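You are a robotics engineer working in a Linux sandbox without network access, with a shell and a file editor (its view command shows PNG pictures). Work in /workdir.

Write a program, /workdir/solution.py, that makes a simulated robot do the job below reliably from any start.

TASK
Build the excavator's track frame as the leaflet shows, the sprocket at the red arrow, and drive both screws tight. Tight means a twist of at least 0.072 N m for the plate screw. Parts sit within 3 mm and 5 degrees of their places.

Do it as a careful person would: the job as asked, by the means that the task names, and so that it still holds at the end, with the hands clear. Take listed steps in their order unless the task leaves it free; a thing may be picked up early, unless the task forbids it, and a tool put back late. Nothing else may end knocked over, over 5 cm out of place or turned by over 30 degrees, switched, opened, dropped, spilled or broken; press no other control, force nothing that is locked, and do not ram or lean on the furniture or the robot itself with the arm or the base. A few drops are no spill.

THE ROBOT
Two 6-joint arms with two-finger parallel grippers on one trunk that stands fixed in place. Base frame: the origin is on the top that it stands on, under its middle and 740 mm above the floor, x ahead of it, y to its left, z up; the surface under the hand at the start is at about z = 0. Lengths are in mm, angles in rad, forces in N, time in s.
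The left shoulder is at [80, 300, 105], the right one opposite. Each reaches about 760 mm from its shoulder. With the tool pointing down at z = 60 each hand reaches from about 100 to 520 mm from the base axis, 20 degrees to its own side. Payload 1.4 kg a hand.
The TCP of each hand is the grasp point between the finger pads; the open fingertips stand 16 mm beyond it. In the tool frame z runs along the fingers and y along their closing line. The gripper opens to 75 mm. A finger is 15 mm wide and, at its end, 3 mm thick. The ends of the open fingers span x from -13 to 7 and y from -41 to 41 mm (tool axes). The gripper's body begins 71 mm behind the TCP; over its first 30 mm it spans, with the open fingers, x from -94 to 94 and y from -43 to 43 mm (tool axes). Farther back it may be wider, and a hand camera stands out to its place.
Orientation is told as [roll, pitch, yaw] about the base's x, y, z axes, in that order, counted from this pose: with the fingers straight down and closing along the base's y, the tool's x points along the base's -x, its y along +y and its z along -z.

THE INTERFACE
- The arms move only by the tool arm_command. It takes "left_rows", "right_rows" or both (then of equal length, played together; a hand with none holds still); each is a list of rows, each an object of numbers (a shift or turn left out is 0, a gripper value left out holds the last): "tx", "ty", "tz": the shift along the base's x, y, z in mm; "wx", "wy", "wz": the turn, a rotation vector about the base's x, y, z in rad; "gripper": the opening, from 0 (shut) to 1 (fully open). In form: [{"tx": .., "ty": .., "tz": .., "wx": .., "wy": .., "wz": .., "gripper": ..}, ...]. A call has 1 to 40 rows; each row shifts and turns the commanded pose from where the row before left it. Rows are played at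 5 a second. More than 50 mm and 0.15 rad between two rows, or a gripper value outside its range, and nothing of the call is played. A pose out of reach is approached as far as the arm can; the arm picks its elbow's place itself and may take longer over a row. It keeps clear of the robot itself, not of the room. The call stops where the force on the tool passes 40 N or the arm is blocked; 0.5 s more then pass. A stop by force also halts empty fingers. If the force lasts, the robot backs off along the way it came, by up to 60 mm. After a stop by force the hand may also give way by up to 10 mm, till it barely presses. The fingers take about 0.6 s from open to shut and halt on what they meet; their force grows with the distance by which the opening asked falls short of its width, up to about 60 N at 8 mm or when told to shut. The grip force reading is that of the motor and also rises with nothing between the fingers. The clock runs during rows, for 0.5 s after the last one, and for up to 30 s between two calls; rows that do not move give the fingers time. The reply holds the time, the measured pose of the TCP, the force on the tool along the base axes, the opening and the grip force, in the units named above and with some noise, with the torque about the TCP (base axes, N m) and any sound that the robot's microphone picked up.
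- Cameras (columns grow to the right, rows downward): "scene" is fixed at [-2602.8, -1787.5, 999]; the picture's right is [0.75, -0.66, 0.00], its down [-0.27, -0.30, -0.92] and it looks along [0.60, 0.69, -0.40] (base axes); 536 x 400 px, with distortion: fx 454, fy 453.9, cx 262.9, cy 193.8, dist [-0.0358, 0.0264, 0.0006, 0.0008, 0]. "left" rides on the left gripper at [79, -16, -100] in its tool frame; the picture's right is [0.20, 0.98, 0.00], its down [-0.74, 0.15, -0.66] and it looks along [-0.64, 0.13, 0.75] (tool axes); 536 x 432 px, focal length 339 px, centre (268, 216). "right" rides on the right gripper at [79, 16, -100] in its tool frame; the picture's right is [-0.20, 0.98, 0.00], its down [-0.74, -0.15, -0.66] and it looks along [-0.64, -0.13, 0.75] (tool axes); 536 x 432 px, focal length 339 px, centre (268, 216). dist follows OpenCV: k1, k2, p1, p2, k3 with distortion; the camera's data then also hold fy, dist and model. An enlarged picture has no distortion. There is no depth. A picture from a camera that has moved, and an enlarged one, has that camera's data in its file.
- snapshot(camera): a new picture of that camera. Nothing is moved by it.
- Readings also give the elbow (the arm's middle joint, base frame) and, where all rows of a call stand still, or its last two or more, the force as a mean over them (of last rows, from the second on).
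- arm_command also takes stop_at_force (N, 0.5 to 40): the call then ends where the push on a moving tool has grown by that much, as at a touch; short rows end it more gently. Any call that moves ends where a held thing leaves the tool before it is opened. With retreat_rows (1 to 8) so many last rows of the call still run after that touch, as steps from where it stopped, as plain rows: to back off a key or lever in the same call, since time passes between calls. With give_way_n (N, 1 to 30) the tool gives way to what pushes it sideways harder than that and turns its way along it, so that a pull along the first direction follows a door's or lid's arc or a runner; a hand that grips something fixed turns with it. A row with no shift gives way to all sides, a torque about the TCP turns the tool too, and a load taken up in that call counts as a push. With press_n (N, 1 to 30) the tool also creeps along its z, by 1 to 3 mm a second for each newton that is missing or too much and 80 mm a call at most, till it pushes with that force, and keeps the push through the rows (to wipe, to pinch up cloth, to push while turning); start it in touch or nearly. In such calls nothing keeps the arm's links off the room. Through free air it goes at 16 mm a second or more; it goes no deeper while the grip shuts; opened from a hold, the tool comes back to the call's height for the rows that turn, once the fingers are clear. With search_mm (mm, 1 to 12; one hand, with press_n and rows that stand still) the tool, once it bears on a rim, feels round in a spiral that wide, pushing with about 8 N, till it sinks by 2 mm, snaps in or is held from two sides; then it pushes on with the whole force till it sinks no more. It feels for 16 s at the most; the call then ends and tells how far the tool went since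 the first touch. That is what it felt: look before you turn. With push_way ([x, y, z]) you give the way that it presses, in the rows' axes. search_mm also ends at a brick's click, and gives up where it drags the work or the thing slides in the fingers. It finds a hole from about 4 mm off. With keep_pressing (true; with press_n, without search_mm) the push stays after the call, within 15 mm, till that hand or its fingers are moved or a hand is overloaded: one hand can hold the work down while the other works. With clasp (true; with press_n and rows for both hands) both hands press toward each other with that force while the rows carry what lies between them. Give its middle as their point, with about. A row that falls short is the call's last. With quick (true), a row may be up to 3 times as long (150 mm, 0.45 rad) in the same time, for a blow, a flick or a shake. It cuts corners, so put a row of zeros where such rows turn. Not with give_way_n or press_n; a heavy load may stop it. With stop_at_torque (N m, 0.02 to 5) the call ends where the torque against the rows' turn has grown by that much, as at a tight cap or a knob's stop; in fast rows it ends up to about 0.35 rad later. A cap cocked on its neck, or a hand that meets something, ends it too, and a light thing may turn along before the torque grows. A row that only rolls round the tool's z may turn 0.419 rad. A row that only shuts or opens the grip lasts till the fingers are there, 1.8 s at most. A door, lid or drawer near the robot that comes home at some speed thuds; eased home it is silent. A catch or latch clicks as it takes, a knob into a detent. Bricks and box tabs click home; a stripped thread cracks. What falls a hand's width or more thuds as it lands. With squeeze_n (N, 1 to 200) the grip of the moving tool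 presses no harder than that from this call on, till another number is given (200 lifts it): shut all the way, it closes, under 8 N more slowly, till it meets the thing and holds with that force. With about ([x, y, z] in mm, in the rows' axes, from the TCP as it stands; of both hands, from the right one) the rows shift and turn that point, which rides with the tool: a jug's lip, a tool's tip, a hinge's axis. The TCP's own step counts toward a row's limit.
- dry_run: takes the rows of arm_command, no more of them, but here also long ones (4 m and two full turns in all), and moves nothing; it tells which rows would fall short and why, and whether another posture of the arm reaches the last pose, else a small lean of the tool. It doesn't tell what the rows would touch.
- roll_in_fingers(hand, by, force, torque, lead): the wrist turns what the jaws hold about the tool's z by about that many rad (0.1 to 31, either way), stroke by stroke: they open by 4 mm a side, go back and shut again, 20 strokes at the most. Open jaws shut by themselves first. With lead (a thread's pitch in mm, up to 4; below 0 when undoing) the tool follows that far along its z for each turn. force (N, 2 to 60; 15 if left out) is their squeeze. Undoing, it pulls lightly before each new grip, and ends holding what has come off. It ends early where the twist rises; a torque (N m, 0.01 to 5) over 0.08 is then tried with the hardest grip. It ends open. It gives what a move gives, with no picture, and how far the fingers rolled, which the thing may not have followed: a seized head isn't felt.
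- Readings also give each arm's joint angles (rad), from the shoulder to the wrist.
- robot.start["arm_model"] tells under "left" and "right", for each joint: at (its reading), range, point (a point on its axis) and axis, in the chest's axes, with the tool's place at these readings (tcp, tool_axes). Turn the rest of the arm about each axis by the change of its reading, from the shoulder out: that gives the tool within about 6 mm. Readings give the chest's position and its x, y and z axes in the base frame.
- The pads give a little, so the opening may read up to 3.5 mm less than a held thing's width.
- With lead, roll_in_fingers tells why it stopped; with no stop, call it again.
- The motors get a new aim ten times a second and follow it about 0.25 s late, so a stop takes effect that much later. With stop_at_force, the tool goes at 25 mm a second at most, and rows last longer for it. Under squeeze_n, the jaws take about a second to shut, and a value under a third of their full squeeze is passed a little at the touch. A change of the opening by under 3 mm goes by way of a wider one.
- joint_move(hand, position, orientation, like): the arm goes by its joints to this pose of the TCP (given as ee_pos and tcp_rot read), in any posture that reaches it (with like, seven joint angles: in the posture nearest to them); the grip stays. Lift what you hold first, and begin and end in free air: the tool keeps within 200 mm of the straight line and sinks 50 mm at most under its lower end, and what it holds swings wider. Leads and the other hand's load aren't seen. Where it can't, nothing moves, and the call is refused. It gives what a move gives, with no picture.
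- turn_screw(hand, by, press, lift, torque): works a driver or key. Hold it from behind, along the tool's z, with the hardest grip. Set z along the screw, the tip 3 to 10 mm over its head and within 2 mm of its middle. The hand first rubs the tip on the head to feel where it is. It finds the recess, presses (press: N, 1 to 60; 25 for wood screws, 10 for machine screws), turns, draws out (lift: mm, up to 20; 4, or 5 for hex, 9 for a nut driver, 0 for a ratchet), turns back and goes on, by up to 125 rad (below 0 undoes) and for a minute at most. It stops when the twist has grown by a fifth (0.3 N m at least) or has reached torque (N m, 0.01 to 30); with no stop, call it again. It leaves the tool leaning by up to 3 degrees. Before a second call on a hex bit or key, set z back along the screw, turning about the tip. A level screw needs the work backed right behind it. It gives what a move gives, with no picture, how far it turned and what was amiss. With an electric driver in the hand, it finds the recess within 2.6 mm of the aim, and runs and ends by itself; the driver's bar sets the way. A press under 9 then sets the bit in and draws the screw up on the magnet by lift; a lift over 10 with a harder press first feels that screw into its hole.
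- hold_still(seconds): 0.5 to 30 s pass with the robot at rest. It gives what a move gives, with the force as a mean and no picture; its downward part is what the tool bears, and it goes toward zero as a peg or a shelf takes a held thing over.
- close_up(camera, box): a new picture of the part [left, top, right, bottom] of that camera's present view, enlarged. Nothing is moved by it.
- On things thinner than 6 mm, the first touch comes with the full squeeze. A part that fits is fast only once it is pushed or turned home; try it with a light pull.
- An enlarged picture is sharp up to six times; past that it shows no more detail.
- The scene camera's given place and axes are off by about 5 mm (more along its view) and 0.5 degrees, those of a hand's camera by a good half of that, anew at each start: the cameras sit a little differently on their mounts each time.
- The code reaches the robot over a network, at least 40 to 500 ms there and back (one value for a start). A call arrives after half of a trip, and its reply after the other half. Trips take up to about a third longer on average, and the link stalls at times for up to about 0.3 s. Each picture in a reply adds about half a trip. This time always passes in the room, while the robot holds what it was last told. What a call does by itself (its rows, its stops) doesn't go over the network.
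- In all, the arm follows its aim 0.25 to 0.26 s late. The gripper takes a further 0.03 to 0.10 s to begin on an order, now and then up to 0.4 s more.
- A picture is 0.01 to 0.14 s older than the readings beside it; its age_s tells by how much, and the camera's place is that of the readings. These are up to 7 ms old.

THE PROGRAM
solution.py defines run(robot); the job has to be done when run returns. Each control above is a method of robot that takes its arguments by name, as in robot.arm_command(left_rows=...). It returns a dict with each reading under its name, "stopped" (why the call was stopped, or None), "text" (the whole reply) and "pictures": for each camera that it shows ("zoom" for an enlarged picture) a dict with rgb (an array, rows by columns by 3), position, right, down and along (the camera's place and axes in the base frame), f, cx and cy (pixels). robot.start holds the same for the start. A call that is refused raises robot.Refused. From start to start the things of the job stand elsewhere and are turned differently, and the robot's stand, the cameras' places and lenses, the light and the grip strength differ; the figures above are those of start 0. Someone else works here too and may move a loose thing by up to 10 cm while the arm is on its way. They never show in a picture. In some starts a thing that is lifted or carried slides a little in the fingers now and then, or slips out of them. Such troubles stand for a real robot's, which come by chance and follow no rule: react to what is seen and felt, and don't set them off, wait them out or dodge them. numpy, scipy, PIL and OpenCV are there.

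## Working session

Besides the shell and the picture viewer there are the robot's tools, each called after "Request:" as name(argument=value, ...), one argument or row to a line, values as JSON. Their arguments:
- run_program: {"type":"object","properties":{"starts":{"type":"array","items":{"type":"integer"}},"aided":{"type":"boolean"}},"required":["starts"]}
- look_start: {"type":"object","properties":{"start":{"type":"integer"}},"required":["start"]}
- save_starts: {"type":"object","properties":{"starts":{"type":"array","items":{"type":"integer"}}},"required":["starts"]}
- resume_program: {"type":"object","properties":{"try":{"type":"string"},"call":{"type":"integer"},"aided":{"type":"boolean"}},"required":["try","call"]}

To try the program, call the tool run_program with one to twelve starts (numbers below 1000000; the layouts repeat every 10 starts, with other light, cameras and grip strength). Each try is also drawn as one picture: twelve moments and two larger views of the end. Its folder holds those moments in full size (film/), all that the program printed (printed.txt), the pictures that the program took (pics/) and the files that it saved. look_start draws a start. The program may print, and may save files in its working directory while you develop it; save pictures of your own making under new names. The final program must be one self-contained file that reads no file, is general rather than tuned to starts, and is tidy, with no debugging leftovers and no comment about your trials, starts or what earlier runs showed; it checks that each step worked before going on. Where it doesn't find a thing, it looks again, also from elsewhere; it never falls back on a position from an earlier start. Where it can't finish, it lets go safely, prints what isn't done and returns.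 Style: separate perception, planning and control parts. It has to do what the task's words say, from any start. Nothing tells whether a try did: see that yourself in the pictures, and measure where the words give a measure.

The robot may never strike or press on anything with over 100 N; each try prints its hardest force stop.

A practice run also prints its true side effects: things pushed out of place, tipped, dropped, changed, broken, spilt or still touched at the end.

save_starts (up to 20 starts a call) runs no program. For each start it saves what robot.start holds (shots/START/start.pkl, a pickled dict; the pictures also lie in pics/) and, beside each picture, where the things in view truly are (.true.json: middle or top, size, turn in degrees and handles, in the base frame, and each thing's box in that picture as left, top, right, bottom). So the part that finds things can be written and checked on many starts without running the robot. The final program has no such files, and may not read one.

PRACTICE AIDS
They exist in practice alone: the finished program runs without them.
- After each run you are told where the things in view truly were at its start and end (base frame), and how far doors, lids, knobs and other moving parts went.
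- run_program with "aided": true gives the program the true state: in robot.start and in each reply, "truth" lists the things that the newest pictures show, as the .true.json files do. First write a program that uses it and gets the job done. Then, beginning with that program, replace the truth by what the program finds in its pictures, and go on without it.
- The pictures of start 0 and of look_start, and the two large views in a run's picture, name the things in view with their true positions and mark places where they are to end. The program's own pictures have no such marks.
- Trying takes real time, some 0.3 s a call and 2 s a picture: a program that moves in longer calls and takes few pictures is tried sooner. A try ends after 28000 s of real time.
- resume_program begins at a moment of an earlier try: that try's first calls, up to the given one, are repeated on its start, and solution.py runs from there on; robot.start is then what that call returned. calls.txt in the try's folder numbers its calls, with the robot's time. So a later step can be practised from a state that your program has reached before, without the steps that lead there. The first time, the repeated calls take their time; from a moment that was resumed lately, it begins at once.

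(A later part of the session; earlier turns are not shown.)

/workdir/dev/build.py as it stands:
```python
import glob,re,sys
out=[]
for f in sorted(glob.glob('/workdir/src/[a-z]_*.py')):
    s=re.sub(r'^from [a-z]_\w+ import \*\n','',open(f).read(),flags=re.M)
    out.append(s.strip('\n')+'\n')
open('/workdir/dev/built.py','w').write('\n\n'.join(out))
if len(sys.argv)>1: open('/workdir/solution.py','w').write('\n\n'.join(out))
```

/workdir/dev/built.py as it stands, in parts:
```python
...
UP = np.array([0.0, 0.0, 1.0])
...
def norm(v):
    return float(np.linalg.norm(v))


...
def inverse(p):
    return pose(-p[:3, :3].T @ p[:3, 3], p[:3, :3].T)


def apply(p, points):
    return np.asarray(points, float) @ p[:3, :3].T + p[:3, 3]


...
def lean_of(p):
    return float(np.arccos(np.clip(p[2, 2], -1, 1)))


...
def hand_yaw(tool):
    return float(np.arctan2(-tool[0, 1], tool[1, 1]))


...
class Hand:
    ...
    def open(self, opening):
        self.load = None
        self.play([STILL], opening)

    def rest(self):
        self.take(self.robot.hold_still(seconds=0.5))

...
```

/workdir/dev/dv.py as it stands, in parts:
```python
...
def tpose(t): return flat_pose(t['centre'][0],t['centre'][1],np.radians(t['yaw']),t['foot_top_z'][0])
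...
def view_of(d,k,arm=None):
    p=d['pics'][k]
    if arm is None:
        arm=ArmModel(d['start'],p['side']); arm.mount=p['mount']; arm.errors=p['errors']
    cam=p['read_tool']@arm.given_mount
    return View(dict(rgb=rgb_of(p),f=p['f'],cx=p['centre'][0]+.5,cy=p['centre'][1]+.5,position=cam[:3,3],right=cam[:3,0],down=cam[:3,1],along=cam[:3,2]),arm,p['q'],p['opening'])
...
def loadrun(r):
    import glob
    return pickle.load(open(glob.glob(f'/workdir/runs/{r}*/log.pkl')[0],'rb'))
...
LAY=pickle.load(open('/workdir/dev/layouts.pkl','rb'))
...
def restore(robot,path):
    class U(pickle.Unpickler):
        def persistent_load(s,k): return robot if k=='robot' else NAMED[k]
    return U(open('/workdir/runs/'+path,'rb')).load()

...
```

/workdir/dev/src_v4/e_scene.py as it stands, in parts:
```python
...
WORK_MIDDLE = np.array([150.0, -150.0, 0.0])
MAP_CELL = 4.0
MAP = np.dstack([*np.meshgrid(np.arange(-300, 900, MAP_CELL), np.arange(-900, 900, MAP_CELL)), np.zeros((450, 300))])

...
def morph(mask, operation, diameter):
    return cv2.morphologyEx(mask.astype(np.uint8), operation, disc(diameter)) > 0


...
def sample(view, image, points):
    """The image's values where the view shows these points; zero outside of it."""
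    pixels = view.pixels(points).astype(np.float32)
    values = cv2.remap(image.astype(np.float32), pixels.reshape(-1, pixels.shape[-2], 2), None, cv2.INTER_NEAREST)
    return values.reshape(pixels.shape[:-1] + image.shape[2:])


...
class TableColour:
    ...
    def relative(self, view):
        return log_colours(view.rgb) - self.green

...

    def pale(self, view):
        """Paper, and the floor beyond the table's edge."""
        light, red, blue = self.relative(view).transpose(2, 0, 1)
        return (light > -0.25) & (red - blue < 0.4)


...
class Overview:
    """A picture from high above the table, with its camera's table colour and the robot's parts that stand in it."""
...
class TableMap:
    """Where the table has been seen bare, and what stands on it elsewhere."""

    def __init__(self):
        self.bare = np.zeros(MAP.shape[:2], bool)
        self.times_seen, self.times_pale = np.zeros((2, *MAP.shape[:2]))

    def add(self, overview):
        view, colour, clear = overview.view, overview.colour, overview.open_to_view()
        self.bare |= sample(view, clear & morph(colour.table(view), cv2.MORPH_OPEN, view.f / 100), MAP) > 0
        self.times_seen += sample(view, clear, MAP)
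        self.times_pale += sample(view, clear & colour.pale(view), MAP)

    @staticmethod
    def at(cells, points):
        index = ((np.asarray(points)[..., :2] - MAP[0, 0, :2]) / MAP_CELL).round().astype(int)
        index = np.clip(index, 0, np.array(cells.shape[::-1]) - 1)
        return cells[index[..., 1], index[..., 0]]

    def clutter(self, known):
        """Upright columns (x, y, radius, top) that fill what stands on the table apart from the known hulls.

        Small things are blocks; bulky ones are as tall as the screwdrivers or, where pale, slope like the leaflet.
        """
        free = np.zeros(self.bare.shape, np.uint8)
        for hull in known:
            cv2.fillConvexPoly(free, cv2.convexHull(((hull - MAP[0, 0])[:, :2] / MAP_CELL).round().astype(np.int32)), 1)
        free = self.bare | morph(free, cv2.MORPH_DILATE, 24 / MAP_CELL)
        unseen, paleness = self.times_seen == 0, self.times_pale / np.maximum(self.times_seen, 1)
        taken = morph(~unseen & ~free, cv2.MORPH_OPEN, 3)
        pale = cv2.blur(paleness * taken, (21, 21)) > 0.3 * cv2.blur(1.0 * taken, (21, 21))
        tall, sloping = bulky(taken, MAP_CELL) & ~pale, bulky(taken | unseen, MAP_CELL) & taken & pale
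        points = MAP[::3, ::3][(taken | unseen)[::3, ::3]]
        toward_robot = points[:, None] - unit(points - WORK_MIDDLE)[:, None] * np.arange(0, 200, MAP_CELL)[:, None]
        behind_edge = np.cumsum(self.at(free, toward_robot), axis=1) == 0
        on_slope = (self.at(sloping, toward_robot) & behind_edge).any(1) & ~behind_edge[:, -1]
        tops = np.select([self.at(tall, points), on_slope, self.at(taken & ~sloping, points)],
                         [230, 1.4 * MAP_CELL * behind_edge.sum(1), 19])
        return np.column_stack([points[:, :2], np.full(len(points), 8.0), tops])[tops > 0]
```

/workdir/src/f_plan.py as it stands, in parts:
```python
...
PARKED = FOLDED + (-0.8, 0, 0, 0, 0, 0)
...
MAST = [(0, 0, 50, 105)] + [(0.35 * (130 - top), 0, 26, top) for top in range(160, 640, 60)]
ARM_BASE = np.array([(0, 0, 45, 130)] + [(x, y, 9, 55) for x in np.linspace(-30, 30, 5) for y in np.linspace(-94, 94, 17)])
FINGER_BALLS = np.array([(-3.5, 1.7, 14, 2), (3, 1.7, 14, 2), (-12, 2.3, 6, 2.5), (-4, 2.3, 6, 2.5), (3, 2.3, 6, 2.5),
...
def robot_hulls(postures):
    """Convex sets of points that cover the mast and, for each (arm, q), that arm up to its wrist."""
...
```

```bash
cd /workdir/dev; sed -n 725,736p ../runs/036_start15/printed.txt | cut -c1-500; python - <<'E'
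from dv import *
d=loadrun('036_start15')
T=d['trace']
for i,t in enumerate(T):
    if t['by'] in('settle','line','lower','grip') and norm(t['tip'][:2]-(111,-393))<40: print(t['side'],t['pic'],t['by'][:6].ljust(6),'cmd',t['cmd'][:3].round(1),'did',t['did'][:3].round(1),'tip',t['tip'].round(1),'yaw',round(np.degrees(hand_yaw(t['tool']))),'tilt',round(np.pi-lean_of(t['tool']),2),'op',t['op'],'F',t['F'])
d=loadrun('036_start19')
T=d['trace']; n=0
for i,t in enumerate(T):
    if t['by'] in('lower','grip') and norm(t['tip'][:2]-(58,175))<40 and n<30: n+=1; print(t['side'],t['pic'],t['by'][:6].ljust(6),'cmd',t['cmd'][:3].round(1),'did',t['did'][:3].round(1),'tip',t['tip'].round(1),'yaw',round(np.degrees(hand_yaw(t['tool']))),'tilt',round(np.pi-lean_of(t['tool']),2),'op',t['op'],'F',t['F'])
E
```

```text
  ! right 1497.0 None ['stops so far: 1']
  ! right 1497.8 None ['stops so far: 1']
  ! right 1498.6 None ['stops so far: 1']
[346]    fit_lying track roller [ 110.9 -392.6   -1.2] lean 0.3 yaw -0.1 share 0.91 n 95
  ! right 1500.3 None ["right hand out of reach, approached as far as the arm can: row 4 (row 4: the arm would meet the robot's body; short by 7.0 mm and 0.0 rad)", 'stops so far: 1']
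  ! right 1501.1 None ["right hand out of reach, approached as far as the arm can: row 1 (row 1: the arm would meet the robot's body; short by 15.0 mm and 0.052 rad)", 'stops so far: 1']
  ! right 1501.8 None ["right hand out of reach, approached as far as the arm can: row 1 (row 1: the arm would meet the robot's body; short by 23.0 mm and 0.07 rad)", 'stops so far: 1']
  ! right 1502.7 None ["right hand out of reach, approached as far as the arm can: row 1 (row 1: the arm would meet the robot's body; short by 23.0 mm and 0.07 rad)", 'stops so far: 1']
  ! right 1503.5 None ["right hand out of reach, approached as far as the arm can: row 1 (row 1: the arm would meet the robot's body; short by 17.0 mm and 0.07 rad)", 'stops so far: 1']
  ! right 1504.4 stopped in row 1 (right hand): the force on the tool passed its limit at 50 N (the readings are from after the stop) (hand on the robot's body); the commanded pose is now the measured one ["right hand out of reach, approached as far as the arm can: row 1 (row 1: the arm would meet the robot's body; short by 11.0 mm and 0.035 rad)", 'stops so far: 2, the hardest at 50 N', "stopped in row 1 (right hand): the force on the tool passed its limit at 50 N (the readings are from after t
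Setback in fitting part 8 (track roller): the right arm stopped: stopped in row 1 (right hand): the force on the tool passed its limit at 50 N (the readings are from after the stop) (hand on the robot's body); the commanded pose is now the measured one
  ! right 1505.5 None ['stops so far: 2, the hardest at 50 N']
right 337 line   cmd [-2.9  1.6 -7.7] did [-2.7  2.1 -6.6] tip [ 111.3 -392.1   68.4] yaw -136 tilt 0.61 op 37.8 F [1.5 0.  1.5]
right 338 line   cmd [  0.1  -0.6 -39.2] did [  3.8   5.2 -10.1] tip [ 114.3 -387.    57.8] yaw -137 tilt 0.64 op 37.8 F [-2.  -3.5 10.4]
right 338 settle cmd [ -2.9  -4.4 -23.6] did [-0. -0. -0.] tip [ 114.3 -387.    57.8] yaw -137 tilt 0.64 op 37.8 F [-2.7 -3.4  9.3]
right 338 settle cmd [ -2.9  -4.4 -23.6] did [ 0. -0. -0.] tip [ 114.3 -387.    57.8] yaw -137 tilt 0.64 op 37.8 F [-2.5 -3.6 10.8]
right 338 settle cmd [ -2.9  -4.4 -23.6] did [0. 0. 0.] tip [ 114.3 -387.    57.8] yaw -137 tilt 0.64 op 37.8 F [-1.  -4.   9.6]
right 338 settle cmd [ -2.9  -4.4 -23.6] did [-0.  0. -0.] tip [ 114.3 -387.    57.8] yaw -137 tilt 0.64 op 37.8 F [-2.1 -4.2  9.9]
right 338 settle cmd [ -2.9  -4.4 -23.6] did [0. 0. 0.] tip [ 114.3 -387.    57.8] yaw -137 tilt 0.64 op 37.8 F [-2.  -3.7  9.8]
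right 338 settle cmd [ -2.9  -4.4 -23.6] did [0. 0. 0.] tip [ 114.3 -387.    57.8] yaw -137 tilt 0.64 op 37.8 F [-1.2 -3.9  9.7]
right 338 settle cmd [ -2.9  -4.4 -23.6] did [-0.   0.1 -0. ] tip [ 114.3 -386.9   57.8] yaw -137 tilt 0.64 op 37.8 F [-1.8 -3.7  9.4]
right 338 settle cmd [ -2.9  -4.4 -23.6] did [-0.  -0.  -0.1] tip [ 114.3 -386.9   57.7] yaw -137 tilt 0.64 op 37.8 F [-1.6 -3.5 10.2]
right 339 lower  cmd [-1.5 -1.5  0. ] did [0.5 0.3 1.5] tip [ 113.5 -386.9   58.5] yaw -137 tilt 0.62 op 37.8 F [-0.9 -0.7  1.6]
right 339 lower  cmd [-1.5 -1.5  0. ] did [-0.7 -0.2  0.1] tip [ 112.9 -387.2   58.5] yaw -137 tilt 0.62 op 37.8 F [1.4 4.1 3.3]
right 339 lower  cmd [-1.5 -1.5  0. ] did [-0.9 -1.   0.4] tip [ 111.9 -388.4   58.8] yaw -136 tilt 0.6 op 37.8 F [0.1 1.7 2.7]
right 339 lower  cmd [-1.5 -1.5  0. ] did [-0.7 -0.5  0.2] tip [ 111.1 -388.9   59. ] yaw -136 tilt 0.6 op 37.8 F [2.  1.5 1.6]
right 339 lower  cmd [-1.  -1.5  0. ] did [-1.1 -0.9 -0. ] tip [ 109.9 -389.9   59. ] yaw -136 tilt 0.6 op 37.8 F [3.4 3.4 2.5]
right 339 lower  cmd [-0.3 -1.5  0. ] did [-1. -2.  0.] tip [ 108.9 -391.9   59. ] yaw -136 tilt 0.6 op 37.8 F [2.8 4.1 1.4]
right 339 lower  cmd [ 0.4 -0.2 -3. ] did [ 0.  -0.2 -0.2] tip [ 108.9 -392.1   58.8] yaw -136 tilt 0.6 op 37.8 F [1.9 3.4 2.9]
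right 339 lower  cmd [ 0.4 -0.1 -3. ] did [-0.1 -0.   0. ] tip [ 108.8 -392.1   58.8] yaw -136 tilt 0.6 op 37.8 F [2.5 4.6 1.9]
right 339 lower  cmd [0.  0.  5.7] did [-2.6 -4.   1.4] tip [ 105.9 -396.4   59.9] yaw -136 tilt 0.57 op 37.8 F [ 0.7 -1.   0. ]
right 339 line   cmd [ 0.1 -0.2 15.4] did [-2.8 -4.4  9.3] tip [ 103.5 -402.5   68.7] yaw -135 tilt 0.54 op 44.1 F [ 1.2  1.8 -2.3]
right 346 line   cmd [ 1.3  1.4 -6.2] did [ 1.   3.4 -4.7] tip [ 111.  -390.8   69. ] yaw -121 tilt 0.61 op 37.8 F [0.  0.  1.5]
right 347 line   cmd [  0.7  -1.1 -40.3] did [  5.1  10.9 -14.5] tip [ 115.4 -379.2   54.4] yaw -122 tilt 0.68 op 37.8 F [ -5.8 -10.6  19.9]
right 347 settle cmd [ -3.5  -9.  -21.3] did [ 0.3  1.8 -0.9] tip [ 115.7 -377.3   53.5] yaw -122 tilt 0.69 op 37.8 F [ -6.1 -17.6  25.8]
right 347 settle cmd [ -3.7 -10.5 -20.6] did [-0.2  0.3 -0.4] tip [ 115.5 -377.    53.1] yaw -122 tilt 0.69 op 37.8 F [ -4.7 -14.5  25.5]
right 347 settle cmd [ -3.5 -10.7 -20.3] did [ 0.3  0.4 -0.1] tip [ 115.8 -376.6   53.1] yaw -122 tilt 0.69 op 37.8 F [ -6.6 -19.9  26.4]
right 347 settle cmd [ -3.8 -11.  -20.2] did [-0.6 -0.  -0.5] tip [ 115.2 -376.5   52.5] yaw -122 tilt 0.69 op 37.8 F [ -6.5 -19.9  29.1]
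right 347 settle cmd [ -3.3 -11.  -19.8] did [1.8 5.5 7.1] tip [ 117.3 -370.6   60.1] yaw -122 tilt 0.73 op 37.8 F [-1.5 -1.9  1.1]
right 347 line   cmd [ 0.1 -0.2 16.2] did [-2.2 -5.2  8.5] tip [ 115.1 -377.6   67. ] yaw -122 tilt 0.69 op 44.1 F [-0.2 -0.5 -1.7]
right 352 line   cmd [-2.   0.6 -9.7] did [-1.9  0.8 -9.5] tip [ 111.9 -392.5   67.5] yaw -136 tilt 0.6 op 37.8 F [1.  0.9 2.4]
right 353 line   cmd [ -0.5  -0.4 -38.7] did [ 4.4  6.8 -9.9] tip [ 115.9 -385.5   57.6] yaw -136 tilt 0.65 op 37.8 F [-3.5 -1.9  8.9]
right 353 settle cmd [ -3.8  -5.5 -23.4] did [0.  0.2 0. ] tip [ 115.9 -385.2   57.6] yaw -136 tilt 0.65 op 37.8 F [-4.  -1.7 10.1]
right 353 settle cmd [ -3.8  -5.6 -23.4] did [0.  0.  0.1] tip [ 115.9 -385.2   57.7] yaw -136 tilt 0.65 op 37.8 F [-3.5 -2.1  9.4]
right 353 settle cmd [ -3.8  -5.6 -23.5] did [ 0.  0. -0.] tip [ 115.9 -385.2   57.7] yaw -136 tilt 0.65 op 37.8 F [-3.7 -1.4  9.6]
right 353 settle cmd [ -3.8  -5.6 -23.5] did [ 0.1  0.  -0. ] tip [ 116.  -385.2   57.7] yaw -136 tilt 0.65 op 37.8 F [-3.6 -1.6  9.7]
right 353 settle cmd [ -3.9  -5.6 -23.5] did [-0.   0.1 -0. ] tip [ 116.  -385.1   57.7] yaw -136 tilt 0.65 op 37.8 F [-2.9 -2.6  8.8]
right 353 settle cmd [ -3.9  -5.7 -23.5] did [0. 0. 0.] tip [ 116.  -385.1   57.7] yaw -136 tilt 0.65 op 37.8 F [-3.7 -2.3  9.9]
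right 353 settle cmd [ -3.9  -5.7 -23.5] did [0. 0. 0.] tip [ 116.  -385.1   57.7] yaw -136 tilt 0.65 op 37.8 F [-3.6 -2.3  9.6]
right 353 settle cmd [ -3.9  -5.7 -23.5] did [0. 0. 0.] tip [ 116.  -385.1   57.7] yaw -136 tilt 0.65 op 37.8 F [-2.4 -2.8  8.7]
right 354 lower  cmd [-1.5 -1.5  0. ] did [0.7 0.7 1.3] tip [ 115.5 -385.3   58.1] yaw -136 tilt 0.63 op 37.8 F [-2.9 -1.8  4. ]
right 354 lower  cmd [-1.5 -1.5  0. ] did [-0.7 -0.3 -0.3] tip [ 114.8 -385.7   57.7] yaw -136 tilt 0.62 op 37.8 F [-1.2 -2.9  4.7]
right 354 lower  cmd [-1.5 -1.5  0. ] did [-0.2  0.1  0. ] tip [ 114.6 -385.6   57.7] yaw -136 tilt 0.62 op 37.8 F [0.2 0.1 3.6]
right 354 lower  cmd [-1.5 -1.5  0. ] did [-0.5 -0.8  1. ] tip [ 114.  -386.5   58.6] yaw -136 tilt 0.61 op 37.8 F [0.7 0.9 0.5]
right 354 lower  cmd [-1.5 -1.5  0. ] did [-1.3 -1.  -0.4] tip [ 112.8 -387.6   58.2] yaw -136 tilt 0.6 op 37.8 F [3.  4.2 1.7]
right 354 lower  cmd [-1.5 -1.5  0. ] did [-0.1 -0.2 -0.1] tip [ 112.7 -387.8   58.1] yaw -136 tilt 0.6 op 37.8 F [2.3 3.7 2.3]
right 354 lower  cmd [-1.5 -1.5  0. ] did [ 0.  0. -0.] tip [ 112.7 -387.8   58.1] yaw -136 tilt 0.6 op 37.8 F [2.1 2.8 2.6]
right 354 lower  cmd [-1.5 -1.5  0. ] did [-0. -0. -0.] tip [ 112.6 -387.9   58.1] yaw -136 tilt 0.6 op 37.8 F [2.1 3.2 1.8]
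right 354 lower  cmd [-1.5 -1.5  0. ] did [-0.1 -0.1  0. ] tip [ 112.5 -388.    58.1] yaw -136 tilt 0.6 op 37.8 F [3.  2.5 3. ]
right 354 lower  cmd [-1.5 -1.5  0. ] did [0. 0. 0.] tip [ 112.5 -388.    58.1] yaw -136 tilt 0.6 op 37.8 F [1.7 3.  2.9]
right 354 lower  cmd [-1.5 -1.5  0. ] did [0. 0. 0.] tip [ 112.5 -388.    58.1] yaw -136 tilt 0.6 op 37.8 F [2.1 2.8 2.4]
right 354 lower  cmd [-1.5 -1.5  0. ] did [-0.9 -1.3  0.4] tip [ 111.7 -389.3   58.6] yaw -136 tilt 0.61 op 37.8 F [1.7 4.2 2.4]
right 354 lower  cmd [-1.4 -1.5 -3. ] did [-0.2 -0.2 -0.2] tip [ 111.5 -389.5   58.4] yaw -136 tilt 0.6 op 37.8 F [2.1 4.6 3.1]
right 354 lower  cmd [-1.2 -1.5 -3. ] did [0. 0. 0.] tip [ 111.5 -389.5   58.4] yaw -136 tilt 0.6 op 37.8 F [0.8 3.5 3.9]
right 354 lower  cmd [0.  0.  5.6] did [-2.8 -3.8  1.3] tip [ 108.5 -393.5   59.5] yaw -136 tilt 0.58 op 37.8 F [2.4 0.8 0.5]
right 354 line   cmd [ 0.1 -0.1 15.3] did [-3.3 -6.7  7.7] tip [ 105.5 -402.6   67. ] yaw -136 tilt 0.54 op 44.1 F [ 0.5 -3.9 -1.6]
right 111 lower  cmd [ 0.8  0.  -3. ] did [0.  0.1 0.2] tip [ 53.1 165.3  62.5] yaw -30 tilt 0.45 op 59.7 F [-1.  -0.3  1.1]
right 111 lower  cmd [ 0.7 -0.  -3. ] did [-0.5 -0.7 -1.1] tip [ 52.7 164.5  61.3] yaw -30 tilt 0.45 op 59.7 F [0.9 1.3 1. ]
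right 111 lower  cmd [ 1.1  0.5 -3. ] did [-0.   0.  -0.2] tip [ 52.7 164.5  61.1] yaw -30 tilt 0.45 op 59.7 F [-0.5 -0.9  0.6]
right 111 lower  cmd [0.  0.  5.3] did [0.7 1.7 4. ] tip [ 53.3 166.3  65.1] yaw -30 tilt 0.45 op 59.7 F [-2.1 -5.9 -1.9]
right 119 lower  cmd [ 0.9 -0.4  0. ] did [ 1.2 -0.3  0.5] tip [ 57.  164.4  63.1] yaw -14 tilt 0.45 op 60.0 F [-0.6  0.4 -0.1]
right 119 lower  cmd [ 0.  -0.2 -3. ] did [ 0.  -0.2 -1.9] tip [ 57.  164.2  61.3] yaw -14 tilt 0.45 op 60.0 F [2.6 8.7 1.5]
right 119 lower  cmd [ 0.  -0.1 -3. ] did [ 0.  -0.1 -0.2] tip [ 57.  164.1  61.1] yaw -14 tilt 0.45 op 60.0 F [2.6 6.5 0.7]
right 119 lower  cmd [ 0. -0. -3.] did [-0.  -0.1 -0. ] tip [ 57.  164.   61.1] yaw -14 tilt 0.45 op 60.0 F [1.  6.3 0.7]
right 119 lower  cmd [0.  0.  4.8] did [-0.   0.1  3.8] tip [ 57.  164.2  64.9] yaw -14 tilt 0.45 op 60.0 F [-1.4 -2.5 -2.5]
right 128 lower  cmd [ 0.7  0.2 -3. ] did [ 0.9 -0.4 -0.9] tip [ 54.7 163.9  59.5] yaw 165 tilt 0.75 op 60.4 F [0.8 0.  0.9]
right 128 lower  cmd [ 0.1  0.5 -3. ] did [-0.1  0.   0. ] tip [ 54.6 163.9  59.5] yaw 165 tilt 0.75 op 60.4 F [-0.9  0.6  1.2]
right 128 lower  cmd [ 0.2  0.5 -3. ] did [0. 0. 0.] tip [ 54.6 163.9  59.5] yaw 165 tilt 0.75 op 60.4 F [0.8 0.7 0.3]
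right 128 lower  cmd [0.  0.  5.5] did [0.2 1.  4.9] tip [ 54.8 165.   64.3] yaw 165 tilt 0.75 op 60.4 F [-1.7 -5.7 -1.4]
right 138 lower  cmd [ 0.4 -0.4 -3. ] did [ 1.  -1.7 -2.3] tip [ 52.1 165.5  56. ] yaw 135 tilt 0.59 op 60.2 F [-0.7  2.5  1. ]
right 138 lower  cmd [-0.4  0.7 -3. ] did [-0.  -0.  -0.1] tip [ 52.1 165.5  55.9] yaw 135 tilt 0.59 op 60.2 F [0.2 2.  0.5]
right 138 lower  cmd [-0.4  0.7 -3. ] did [-0.  -0.1  0. ] tip [ 52.1 165.4  55.9] yaw 135 tilt 0.59 op 60.2 F [0.6 1.4 1.4]
right 138 lower  cmd [-0.4  0.8 -3. ] did [-0.   0.4  0.2] tip [ 52.  165.8  56.1] yaw 135 tilt 0.59 op 60.2 F [ 0.  -5.  -0.5]
right 138 lower  cmd [0.  0.  6.4] did [-0.2  1.8  5.8] tip [ 51.8 167.7  61.9] yaw 135 tilt 0.6 op 60.2 F [-0.9 -4.3 -1.6]
right 147 lower  cmd [ 0.6 -0.8  0. ] did [ 1.1 -0.1 -0.7] tip [ 52.9 166.   59.8] yaw 150 tilt 0.6 op 60.0 F [ 0.2 -0.8  1.7]
right 147 lower  cmd [-0.2 -0.7 -3. ] did [-0.  -0.  -0.1] tip [ 52.9 166.   59.7] yaw 150 tilt 0.6 op 60.0 F [ 0.5 -0.5  0.7]
right 147 lower  cmd [-0.2 -0.7 -3. ] did [0. 0. 0.] tip [ 52.9 166.   59.7] yaw 150 tilt 0.6 op 60.0 F [-0.2  0.   1.9]
right 147 lower  cmd [-0.2 -0.7 -3. ] did [-0.  -0.  -0.1] tip [ 52.9 165.9  59.6] yaw 150 tilt 0.59 op 60.0 F [-0.1 -0.6 -0.3]
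right 147 lower  cmd [0.  0.  6.1] did [ 0.7 -0.2  3.5] tip [ 53.6 165.8  63.1] yaw 150 tilt 0.6 op 60.0 F [-0.6 -0.8 -1.6]
right 156 lower  cmd [ 0.9 -1.   0. ] did [ 3.  -0.4 -1. ] tip [ 51.6 169.7  53.9] yaw 121 tilt 0.75 op 60.4 F [-2.5 -3.8 -1.4]
right 156 lower  cmd [-1.2 -0.7 -3. ] did [-0.4 -1.1 -1.6] tip [ 51.2 168.5  52.3] yaw 121 tilt 0.75 op 60.4 F [-0.3  1.6  1.4]
right 156 lower  cmd [-0.9  0.  -3. ] did [-0.1 -0.  -0.1] tip [ 51.1 168.5  52.2] yaw 121 tilt 0.75 op 60.4 F [0.  0.5 0.8]
right 156 lower  cmd [-0.8  0.  -3. ] did [-0.2 -0.1 -0.4] tip [ 50.9 168.4  51.8] yaw 121 tilt 0.75 op 60.4 F [1.1 4.5 1.4]
right 156 lower  cmd [0.  0.  4.4] did [0.1 1.3 3.3] tip [ 51.  169.8  55.1] yaw 121 tilt 0.75 op 60.4 F [-1.1 -1.1 -2.4]
```

```bash
cd /workdir; cp -r src dev/src_v5; python - <<'E'
import re
p='/workdir/src/e_scene.py'; s=open(p).read()
s=s.replace('''MAP_CELL = 4.0
''','''MAP_CELL, MAP_LEVELS = 4.0, np.arange(30.0, 231, 25)
''')
s=s.replace('''    """Where the table has been seen bare, and what stands on it elsewhere."""

    def __init__(self):
        self.bare = np.zeros(MAP.shape[:2], bool)
''','''    """Where the table has been seen bare, where the air over it has been seen through, and what stands elsewhere."""

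    def __init__(self):
        self.bare = np.zeros(MAP.shape[:2], bool)
        self.airy = np.zeros((*MAP.shape[:2], len(MAP_LEVELS)), bool)
''')
s=s.replace('''        self.bare |= sample(view, clear & morph(colour.table(view), cv2.MORPH_OPEN, view.f / 100), MAP) > 0
''','''        table = clear & morph(colour.table(view), cv2.MORPH_OPEN, view.f / 100)
        self.bare |= sample(view, table, MAP) > 0
        table = morph(table, cv2.MORPH_ERODE, view.f / 40)
        self.airy |= np.dstack([sample(view, table, MAP + level * UP) > 0 for level in MAP_LEVELS])
''')
s=s.replace('''        return np.column_stack([points[:, :2], np.full(len(points), 8.0), tops])[tops > 0]''','''        air_from = np.where(self.at(self.airy, points), 0, MAP_LEVELS).max(1) + MAP_LEVELS[1] - MAP_LEVELS[0]
        return np.column_stack([points[:, :2], np.full(len(points), 8.0), np.minimum(tops, air_from)])[tops > 0]''')
s=s.replace("index = np.clip(index, 0, np.array(cells.shape[::-1]) - 1)","index = np.clip(index, 0, np.array(cells.shape[1::-1]) - 1)")
open(p,'w').write(s)
p='/workdir/src/f_plan.py'; s=open(p).read()
s=s.replace("ARM_BASE = np.array([(0, 0, 45, 130)] + [(x, y, 9, 55) for x in np.linspace(-30, 30, 5) for y in np.linspace(-94, 94, 17)])","ARM_BASE = np.array([(0, 0, 45, 130)] + [(0, y, 41, 55) for y in np.linspace(-62, 62, 9)])")
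open(p,'w').write(s)
E
cd dev; python build.py; cat > t_carve.py <<'E'
from dv import *
def remake(run,upto=None):
    d=loadrun(run); J=restore(None,f'{run}/ck_1.pkl')
    M=TableMap(); n=0
    last=max(k for k,p in enumerate(d['pics']) if p['tag']=='overlook' and k<(upto or 75))
    for k,p in enumerate(d['pics'][:last+1]):
        if p['tag']!='overlook': continue
        h=[h for h in J.hands if h.side==p['side']][0]
        if h not in J.colours: continue
        v=view_of(d,k,h.arm); o=[x for x in J.hands if x is not h][0]
        M.add(Overview(v,J.colours[h],robot_hulls([(h.arm,p['q']),(o.arm,PARKED)]))); n+=1
    return J,M,n
if __name__=='__main__':
  ims=[]
  for run in sys.argv[1:]:
    t0=time.time(); J,M,n=remake(run); C=M.clutter(J.bench.accounted); print(run,n,time.time()-t0)
    im=np.zeros((700,500,3),np.uint8)
    px=lambda p:(int((p[0]+150)/2),int((700-p[1])/2))
    for x,y,r,top in C: cv2.circle(im,px((x,y)),3,[int(c) for c in cv2.applyColorMap(np.uint8([[min(top,255)]]),cv2.COLORMAP_JET)[0,0]],-1)
    L=LAY[int(run.split('start')[1])%10]
    for t in L:
        if 'size' in t:
            a,b,h=t['size']; P=apply(tpose(t),[(-a/2,-b/2,0),(a/2,-b/2,0),(a/2,b/2,0),(-a/2,b/2,0)])
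            cv2.polylines(im,[np.array([px(p) for p in P])],True,(255,255,255),1)
            if 'driver' in t['name'] or 'box' in t['name'] or 'tool block' in t['name']:
                q=apply(inverse(tpose(t)),np.c_[C[:,:2],np.zeros(len(C))]); ins=(np.abs(q[:,0])<a/2-3)&(np.abs(q[:,1])<b/2-3)
                print('  ',t['name'],t['foot_top_z'][1],np.sort(C[ins,3])[[0,-1]] if ins.any() else None)
    ims.append(im)
  cv2.imwrite('/tmp/a.png',np.hstack(ims))
E
python t_carve.py 038_start15 038_start19 038_start10 038_start16
```

```text
038_start15 19 2.6989660263061523
   box of shims 50.0 [  5.6 230. ]
   box of track bolts 58.0 [ 19. 230.]
   electric cross screwdriver 226.0 [230. 230.]
   tool block 70.0 [105. 230.]
   cross screwdriver 196.0 [205. 230.]
038_start19 11 1.1828179359436035
   box of shims 50.0 [  5.6 100.8]
   electric cross screwdriver 226.0 [230. 230.]
   box of track bolts 58.0 [ 16.8 112. ]
   tool block 70.0 [ 19. 230.]
   cross screwdriver 196.0 [230. 230.]
038_start10 17 2.3580267429351807
   electric cross screwdriver 226.0 [230. 230.]
   tool block 70.0 [130. 230.]
   box of track bolts 58.0 None
   cross screwdriver 196.0 [205. 230.]
   box of shims 50.0 None
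038_start16 17 1.7008304595947266
   electric cross screwdriver 226.0 [230. 230.]
   cross screwdriver 196.0 [205. 230.]
   tool block 70.0 [105. 230.]
   box of shims 50.0 [218.4 255. ]
   box of track bolts 58.0 None
```

View /tmp/a.png

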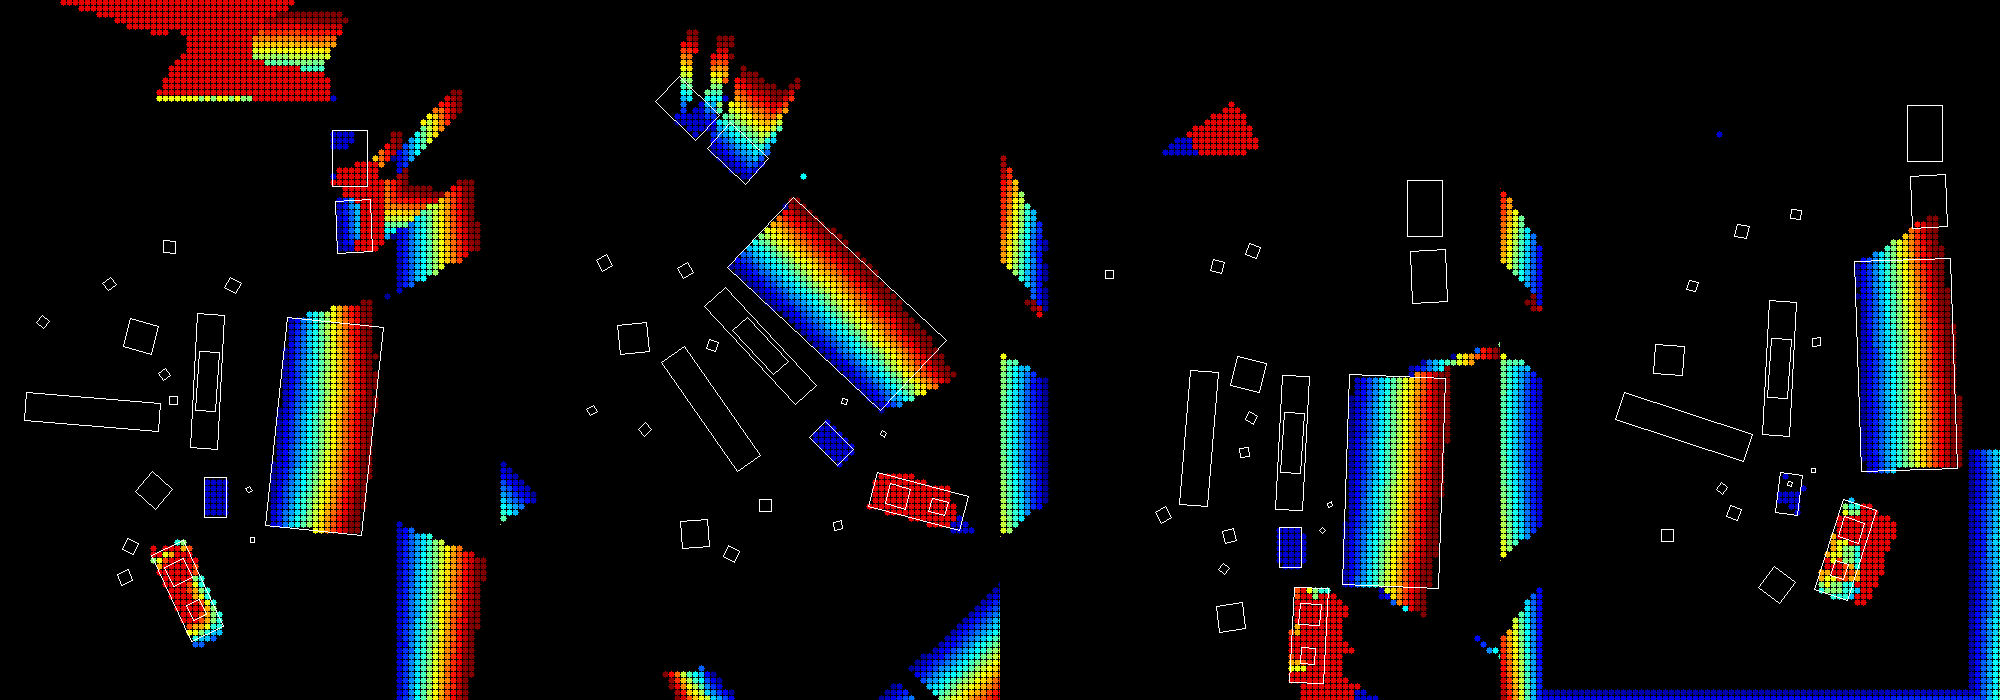

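```bash
cd /workdir; python - <<'E'
p='/workdir/src/e_scene.py'; s=open(p).read()
s=s.replace("MAP_CELL, MAP_LEVELS = 4.0, np.arange(30.0, 231, 25)","MAP_CELL = 4.0")
s=s.replace('''    """Where the table has been seen bare, where the air over it has been seen through, and what stands elsewhere."""

    def __init__(self):
        self.bare = np.zeros(MAP.shape[:2], bool)
        self.airy = np.zeros((*MAP.shape[:2], len(MAP_LEVELS)), bool)
''','''    """Where the table has been seen bare, where the air has been seen through at a screwdriver's height, and the rest."""

    def __init__(self):
        self.bare, self.airy = np.zeros((2, *MAP.shape[:2]), bool)
''')
s=s.replace('''        table = morph(table, cv2.MORPH_ERODE, view.f / 40)
        self.airy |= np.dstack([sample(view, table, MAP + level * UP) > 0 for level in MAP_LEVELS])
''','''        for level in (115, 140, 165):
            self.airy |= sample(view, morph(table, cv2.MORPH_ERODE, view.f / 40), MAP + level * UP) > 0
''')
s=s.replace('''        tops = np.select([self.at(tall, points), on_slope, self.at(taken & ~sloping, points)],
                         [230, 1.4 * MAP_CELL * behind_edge.sum(1), 19])
        air_from = np.where(self.at(self.airy, points), 0, MAP_LEVELS).max(1) + MAP_LEVELS[1] - MAP_LEVELS[0]
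        return np.column_stack([points[:, :2], np.full(len(points), 8.0), np.minimum(tops, air_from)])[tops > 0]''','''        tops = np.select([self.at(tall & ~self.airy, points), self.at(tall, points), on_slope, self.at(taken & ~sloping, points)],
                         [230, 72, 1.4 * MAP_CELL * behind_edge.sum(1), 19])
        return np.column_stack([points[:, :2], np.full(len(points), 8.0), tops])[tops > 0]''')
s=s.replace("Small things are blocks; bulky ones are as tall as the screwdrivers or, where pale, slope like the leaflet.","Small things are low; bulky ones are as tall as the tool block or its drivers or, if pale, slope like the leaflet.")
s=s.replace("np.array(cells.shape[1::-1]) - 1)","np.array(cells.shape[::-1]) - 1)")
open(p,'w').write(s)
E
cd dev; python build.py; python t_carve.py 038_start15 038_start19 038_start10 038_start16
```

```text
038_start15 19 2.1695971488952637
   box of shims 50.0 [  5.6 230. ]
   box of track bolts 58.0 [ 19. 230.]
   electric cross screwdriver 226.0 [230. 230.]
   tool block 70.0 [ 72. 230.]
   cross screwdriver 196.0 [230. 230.]
038_start19 11 1.0700623989105225
   box of shims 50.0 [  5.6 100.8]
   electric cross screwdriver 226.0 [230. 230.]
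   box of track bolts 58.0 [ 16.8 112. ]
   tool block 70.0 [ 19. 230.]
   cross screwdriver 196.0 [230. 230.]
038_start10 17 2.1249570846557617
   electric cross screwdriver 226.0 [230. 230.]
   tool block 70.0 [ 72. 230.]
   box of track bolts 58.0 None
   cross screwdriver 196.0 [230. 230.]
   box of shims 50.0 None
038_start16 17 1.8740828037261963
   electric cross screwdriver 226.0 [230. 230.]
   cross screwdriver 196.0 [230. 230.]
   tool block 70.0 [ 72. 230.]
   box of shims 50.0 [218.4 274.4]
   box of track bolts 58.0 None
```

View /tmp/a.png

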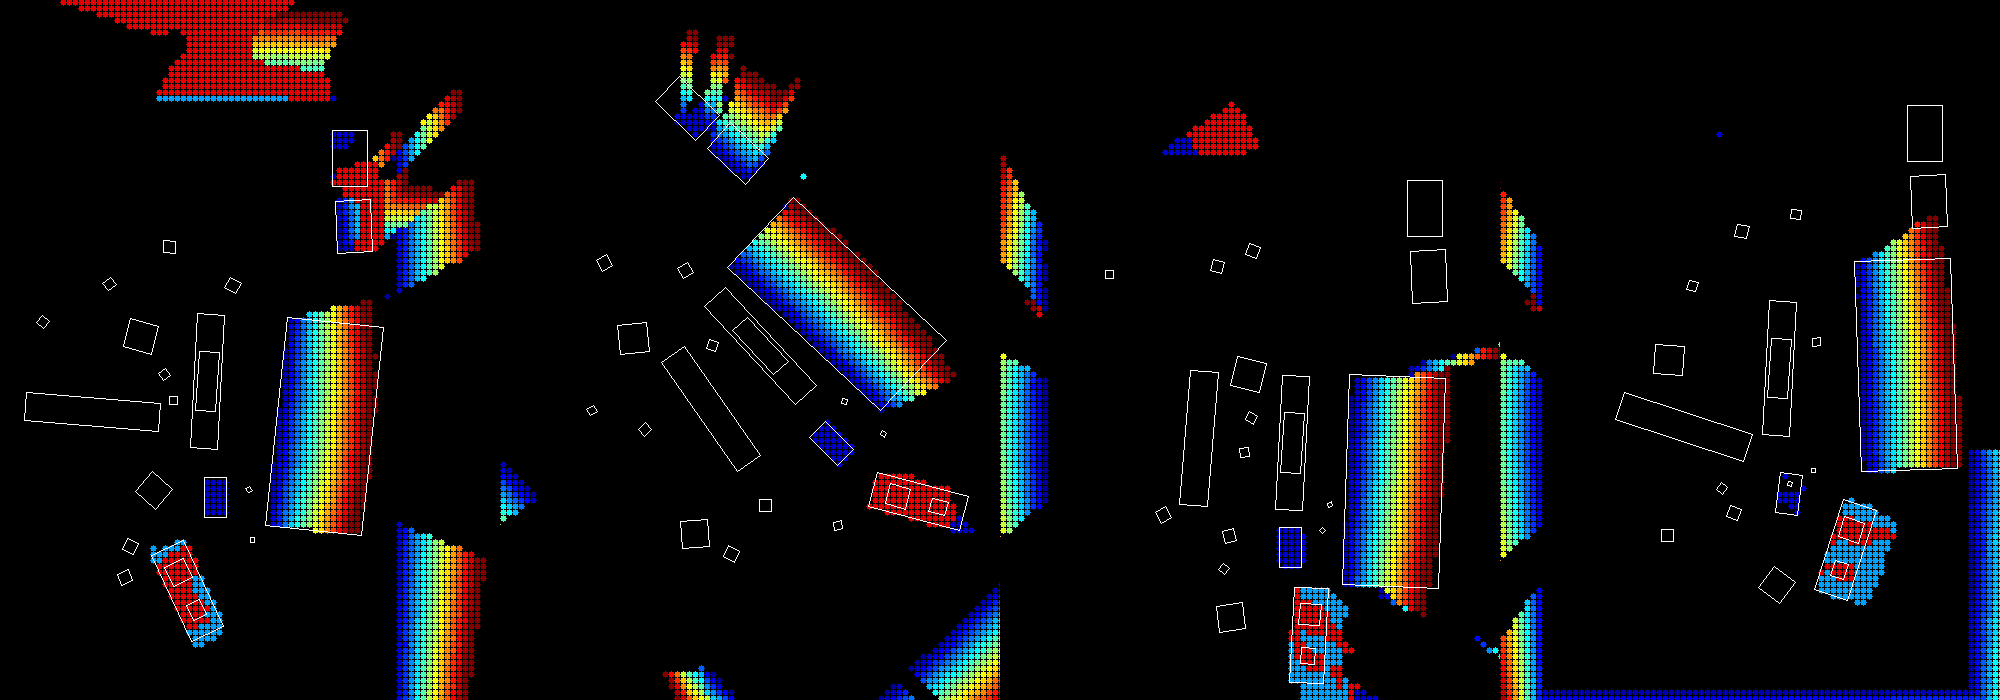

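```bash
cd /workdir; python - <<'E'
p='/workdir/src/e_scene.py'; s=open(p).read()
s=s.replace('''        table = clear & morph(colour.table(view), cv2.MORPH_OPEN, view.f / 100)
        self.bare |= sample(view, table, MAP) > 0
        for level in (115, 140, 165):
            self.airy |= sample(view, morph(table, cv2.MORPH_ERODE, view.f / 40), MAP + level * UP) > 0
''','''        table = colour.table(view)
        self.bare |= sample(view, clear & morph(table, cv2.MORPH_OPEN, view.f / 100), MAP) > 0
        low = morph(clear & morph(table | colour.wooden(view), cv2.MORPH_CLOSE, view.f / 80), cv2.MORPH_ERODE, view.f / 40)
        self.airy |= sample(view, low, np.array([MAP + level * UP for level in (115, 140, 165)])).any(0)
''')
s=s.replace('''    def pale(self, view):''','''    def wooden(self, view):
        _, red, blue = self.relative(view).transpose(2, 0, 1)
        return (red > 0.15) & (blue < -0.12)

    def pale(self, view):''')
open(p,'w').write(s)
E
cd dev; python build.py; python t_carve.py 038_start15 038_start18 038_start10 038_start16 038_start11 | grep -v box
```

```text
038_start15 19 2.177093029022217
   electric cross screwdriver 226.0 [230. 230.]
   tool block 70.0 [ 72. 230.]
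   cross screwdriver 196.0 [230. 230.]
038_start18 14 1.35605788230896
   electric cross screwdriver 226.0 [230. 230.]
   tool block 70.0 [ 19. 230.]
   cross screwdriver 196.0 [230. 230.]
038_start10 17 2.1214489936828613
   electric cross screwdriver 226.0 [230. 230.]
   tool block 70.0 [ 72. 230.]
   cross screwdriver 196.0 [ 72. 230.]
038_start16 17 1.6051111221313477
   electric cross screwdriver 226.0 [230. 230.]
   cross screwdriver 196.0 [ 72. 230.]
   tool block 70.0 [ 72. 230.]
038_start11 13 1.1747403144836426
   electric cross screwdriver 226.0 [230. 230.]
   tool block 70.0 [ 19. 230.]
   cross screwdriver 196.0 [230. 230.]
```

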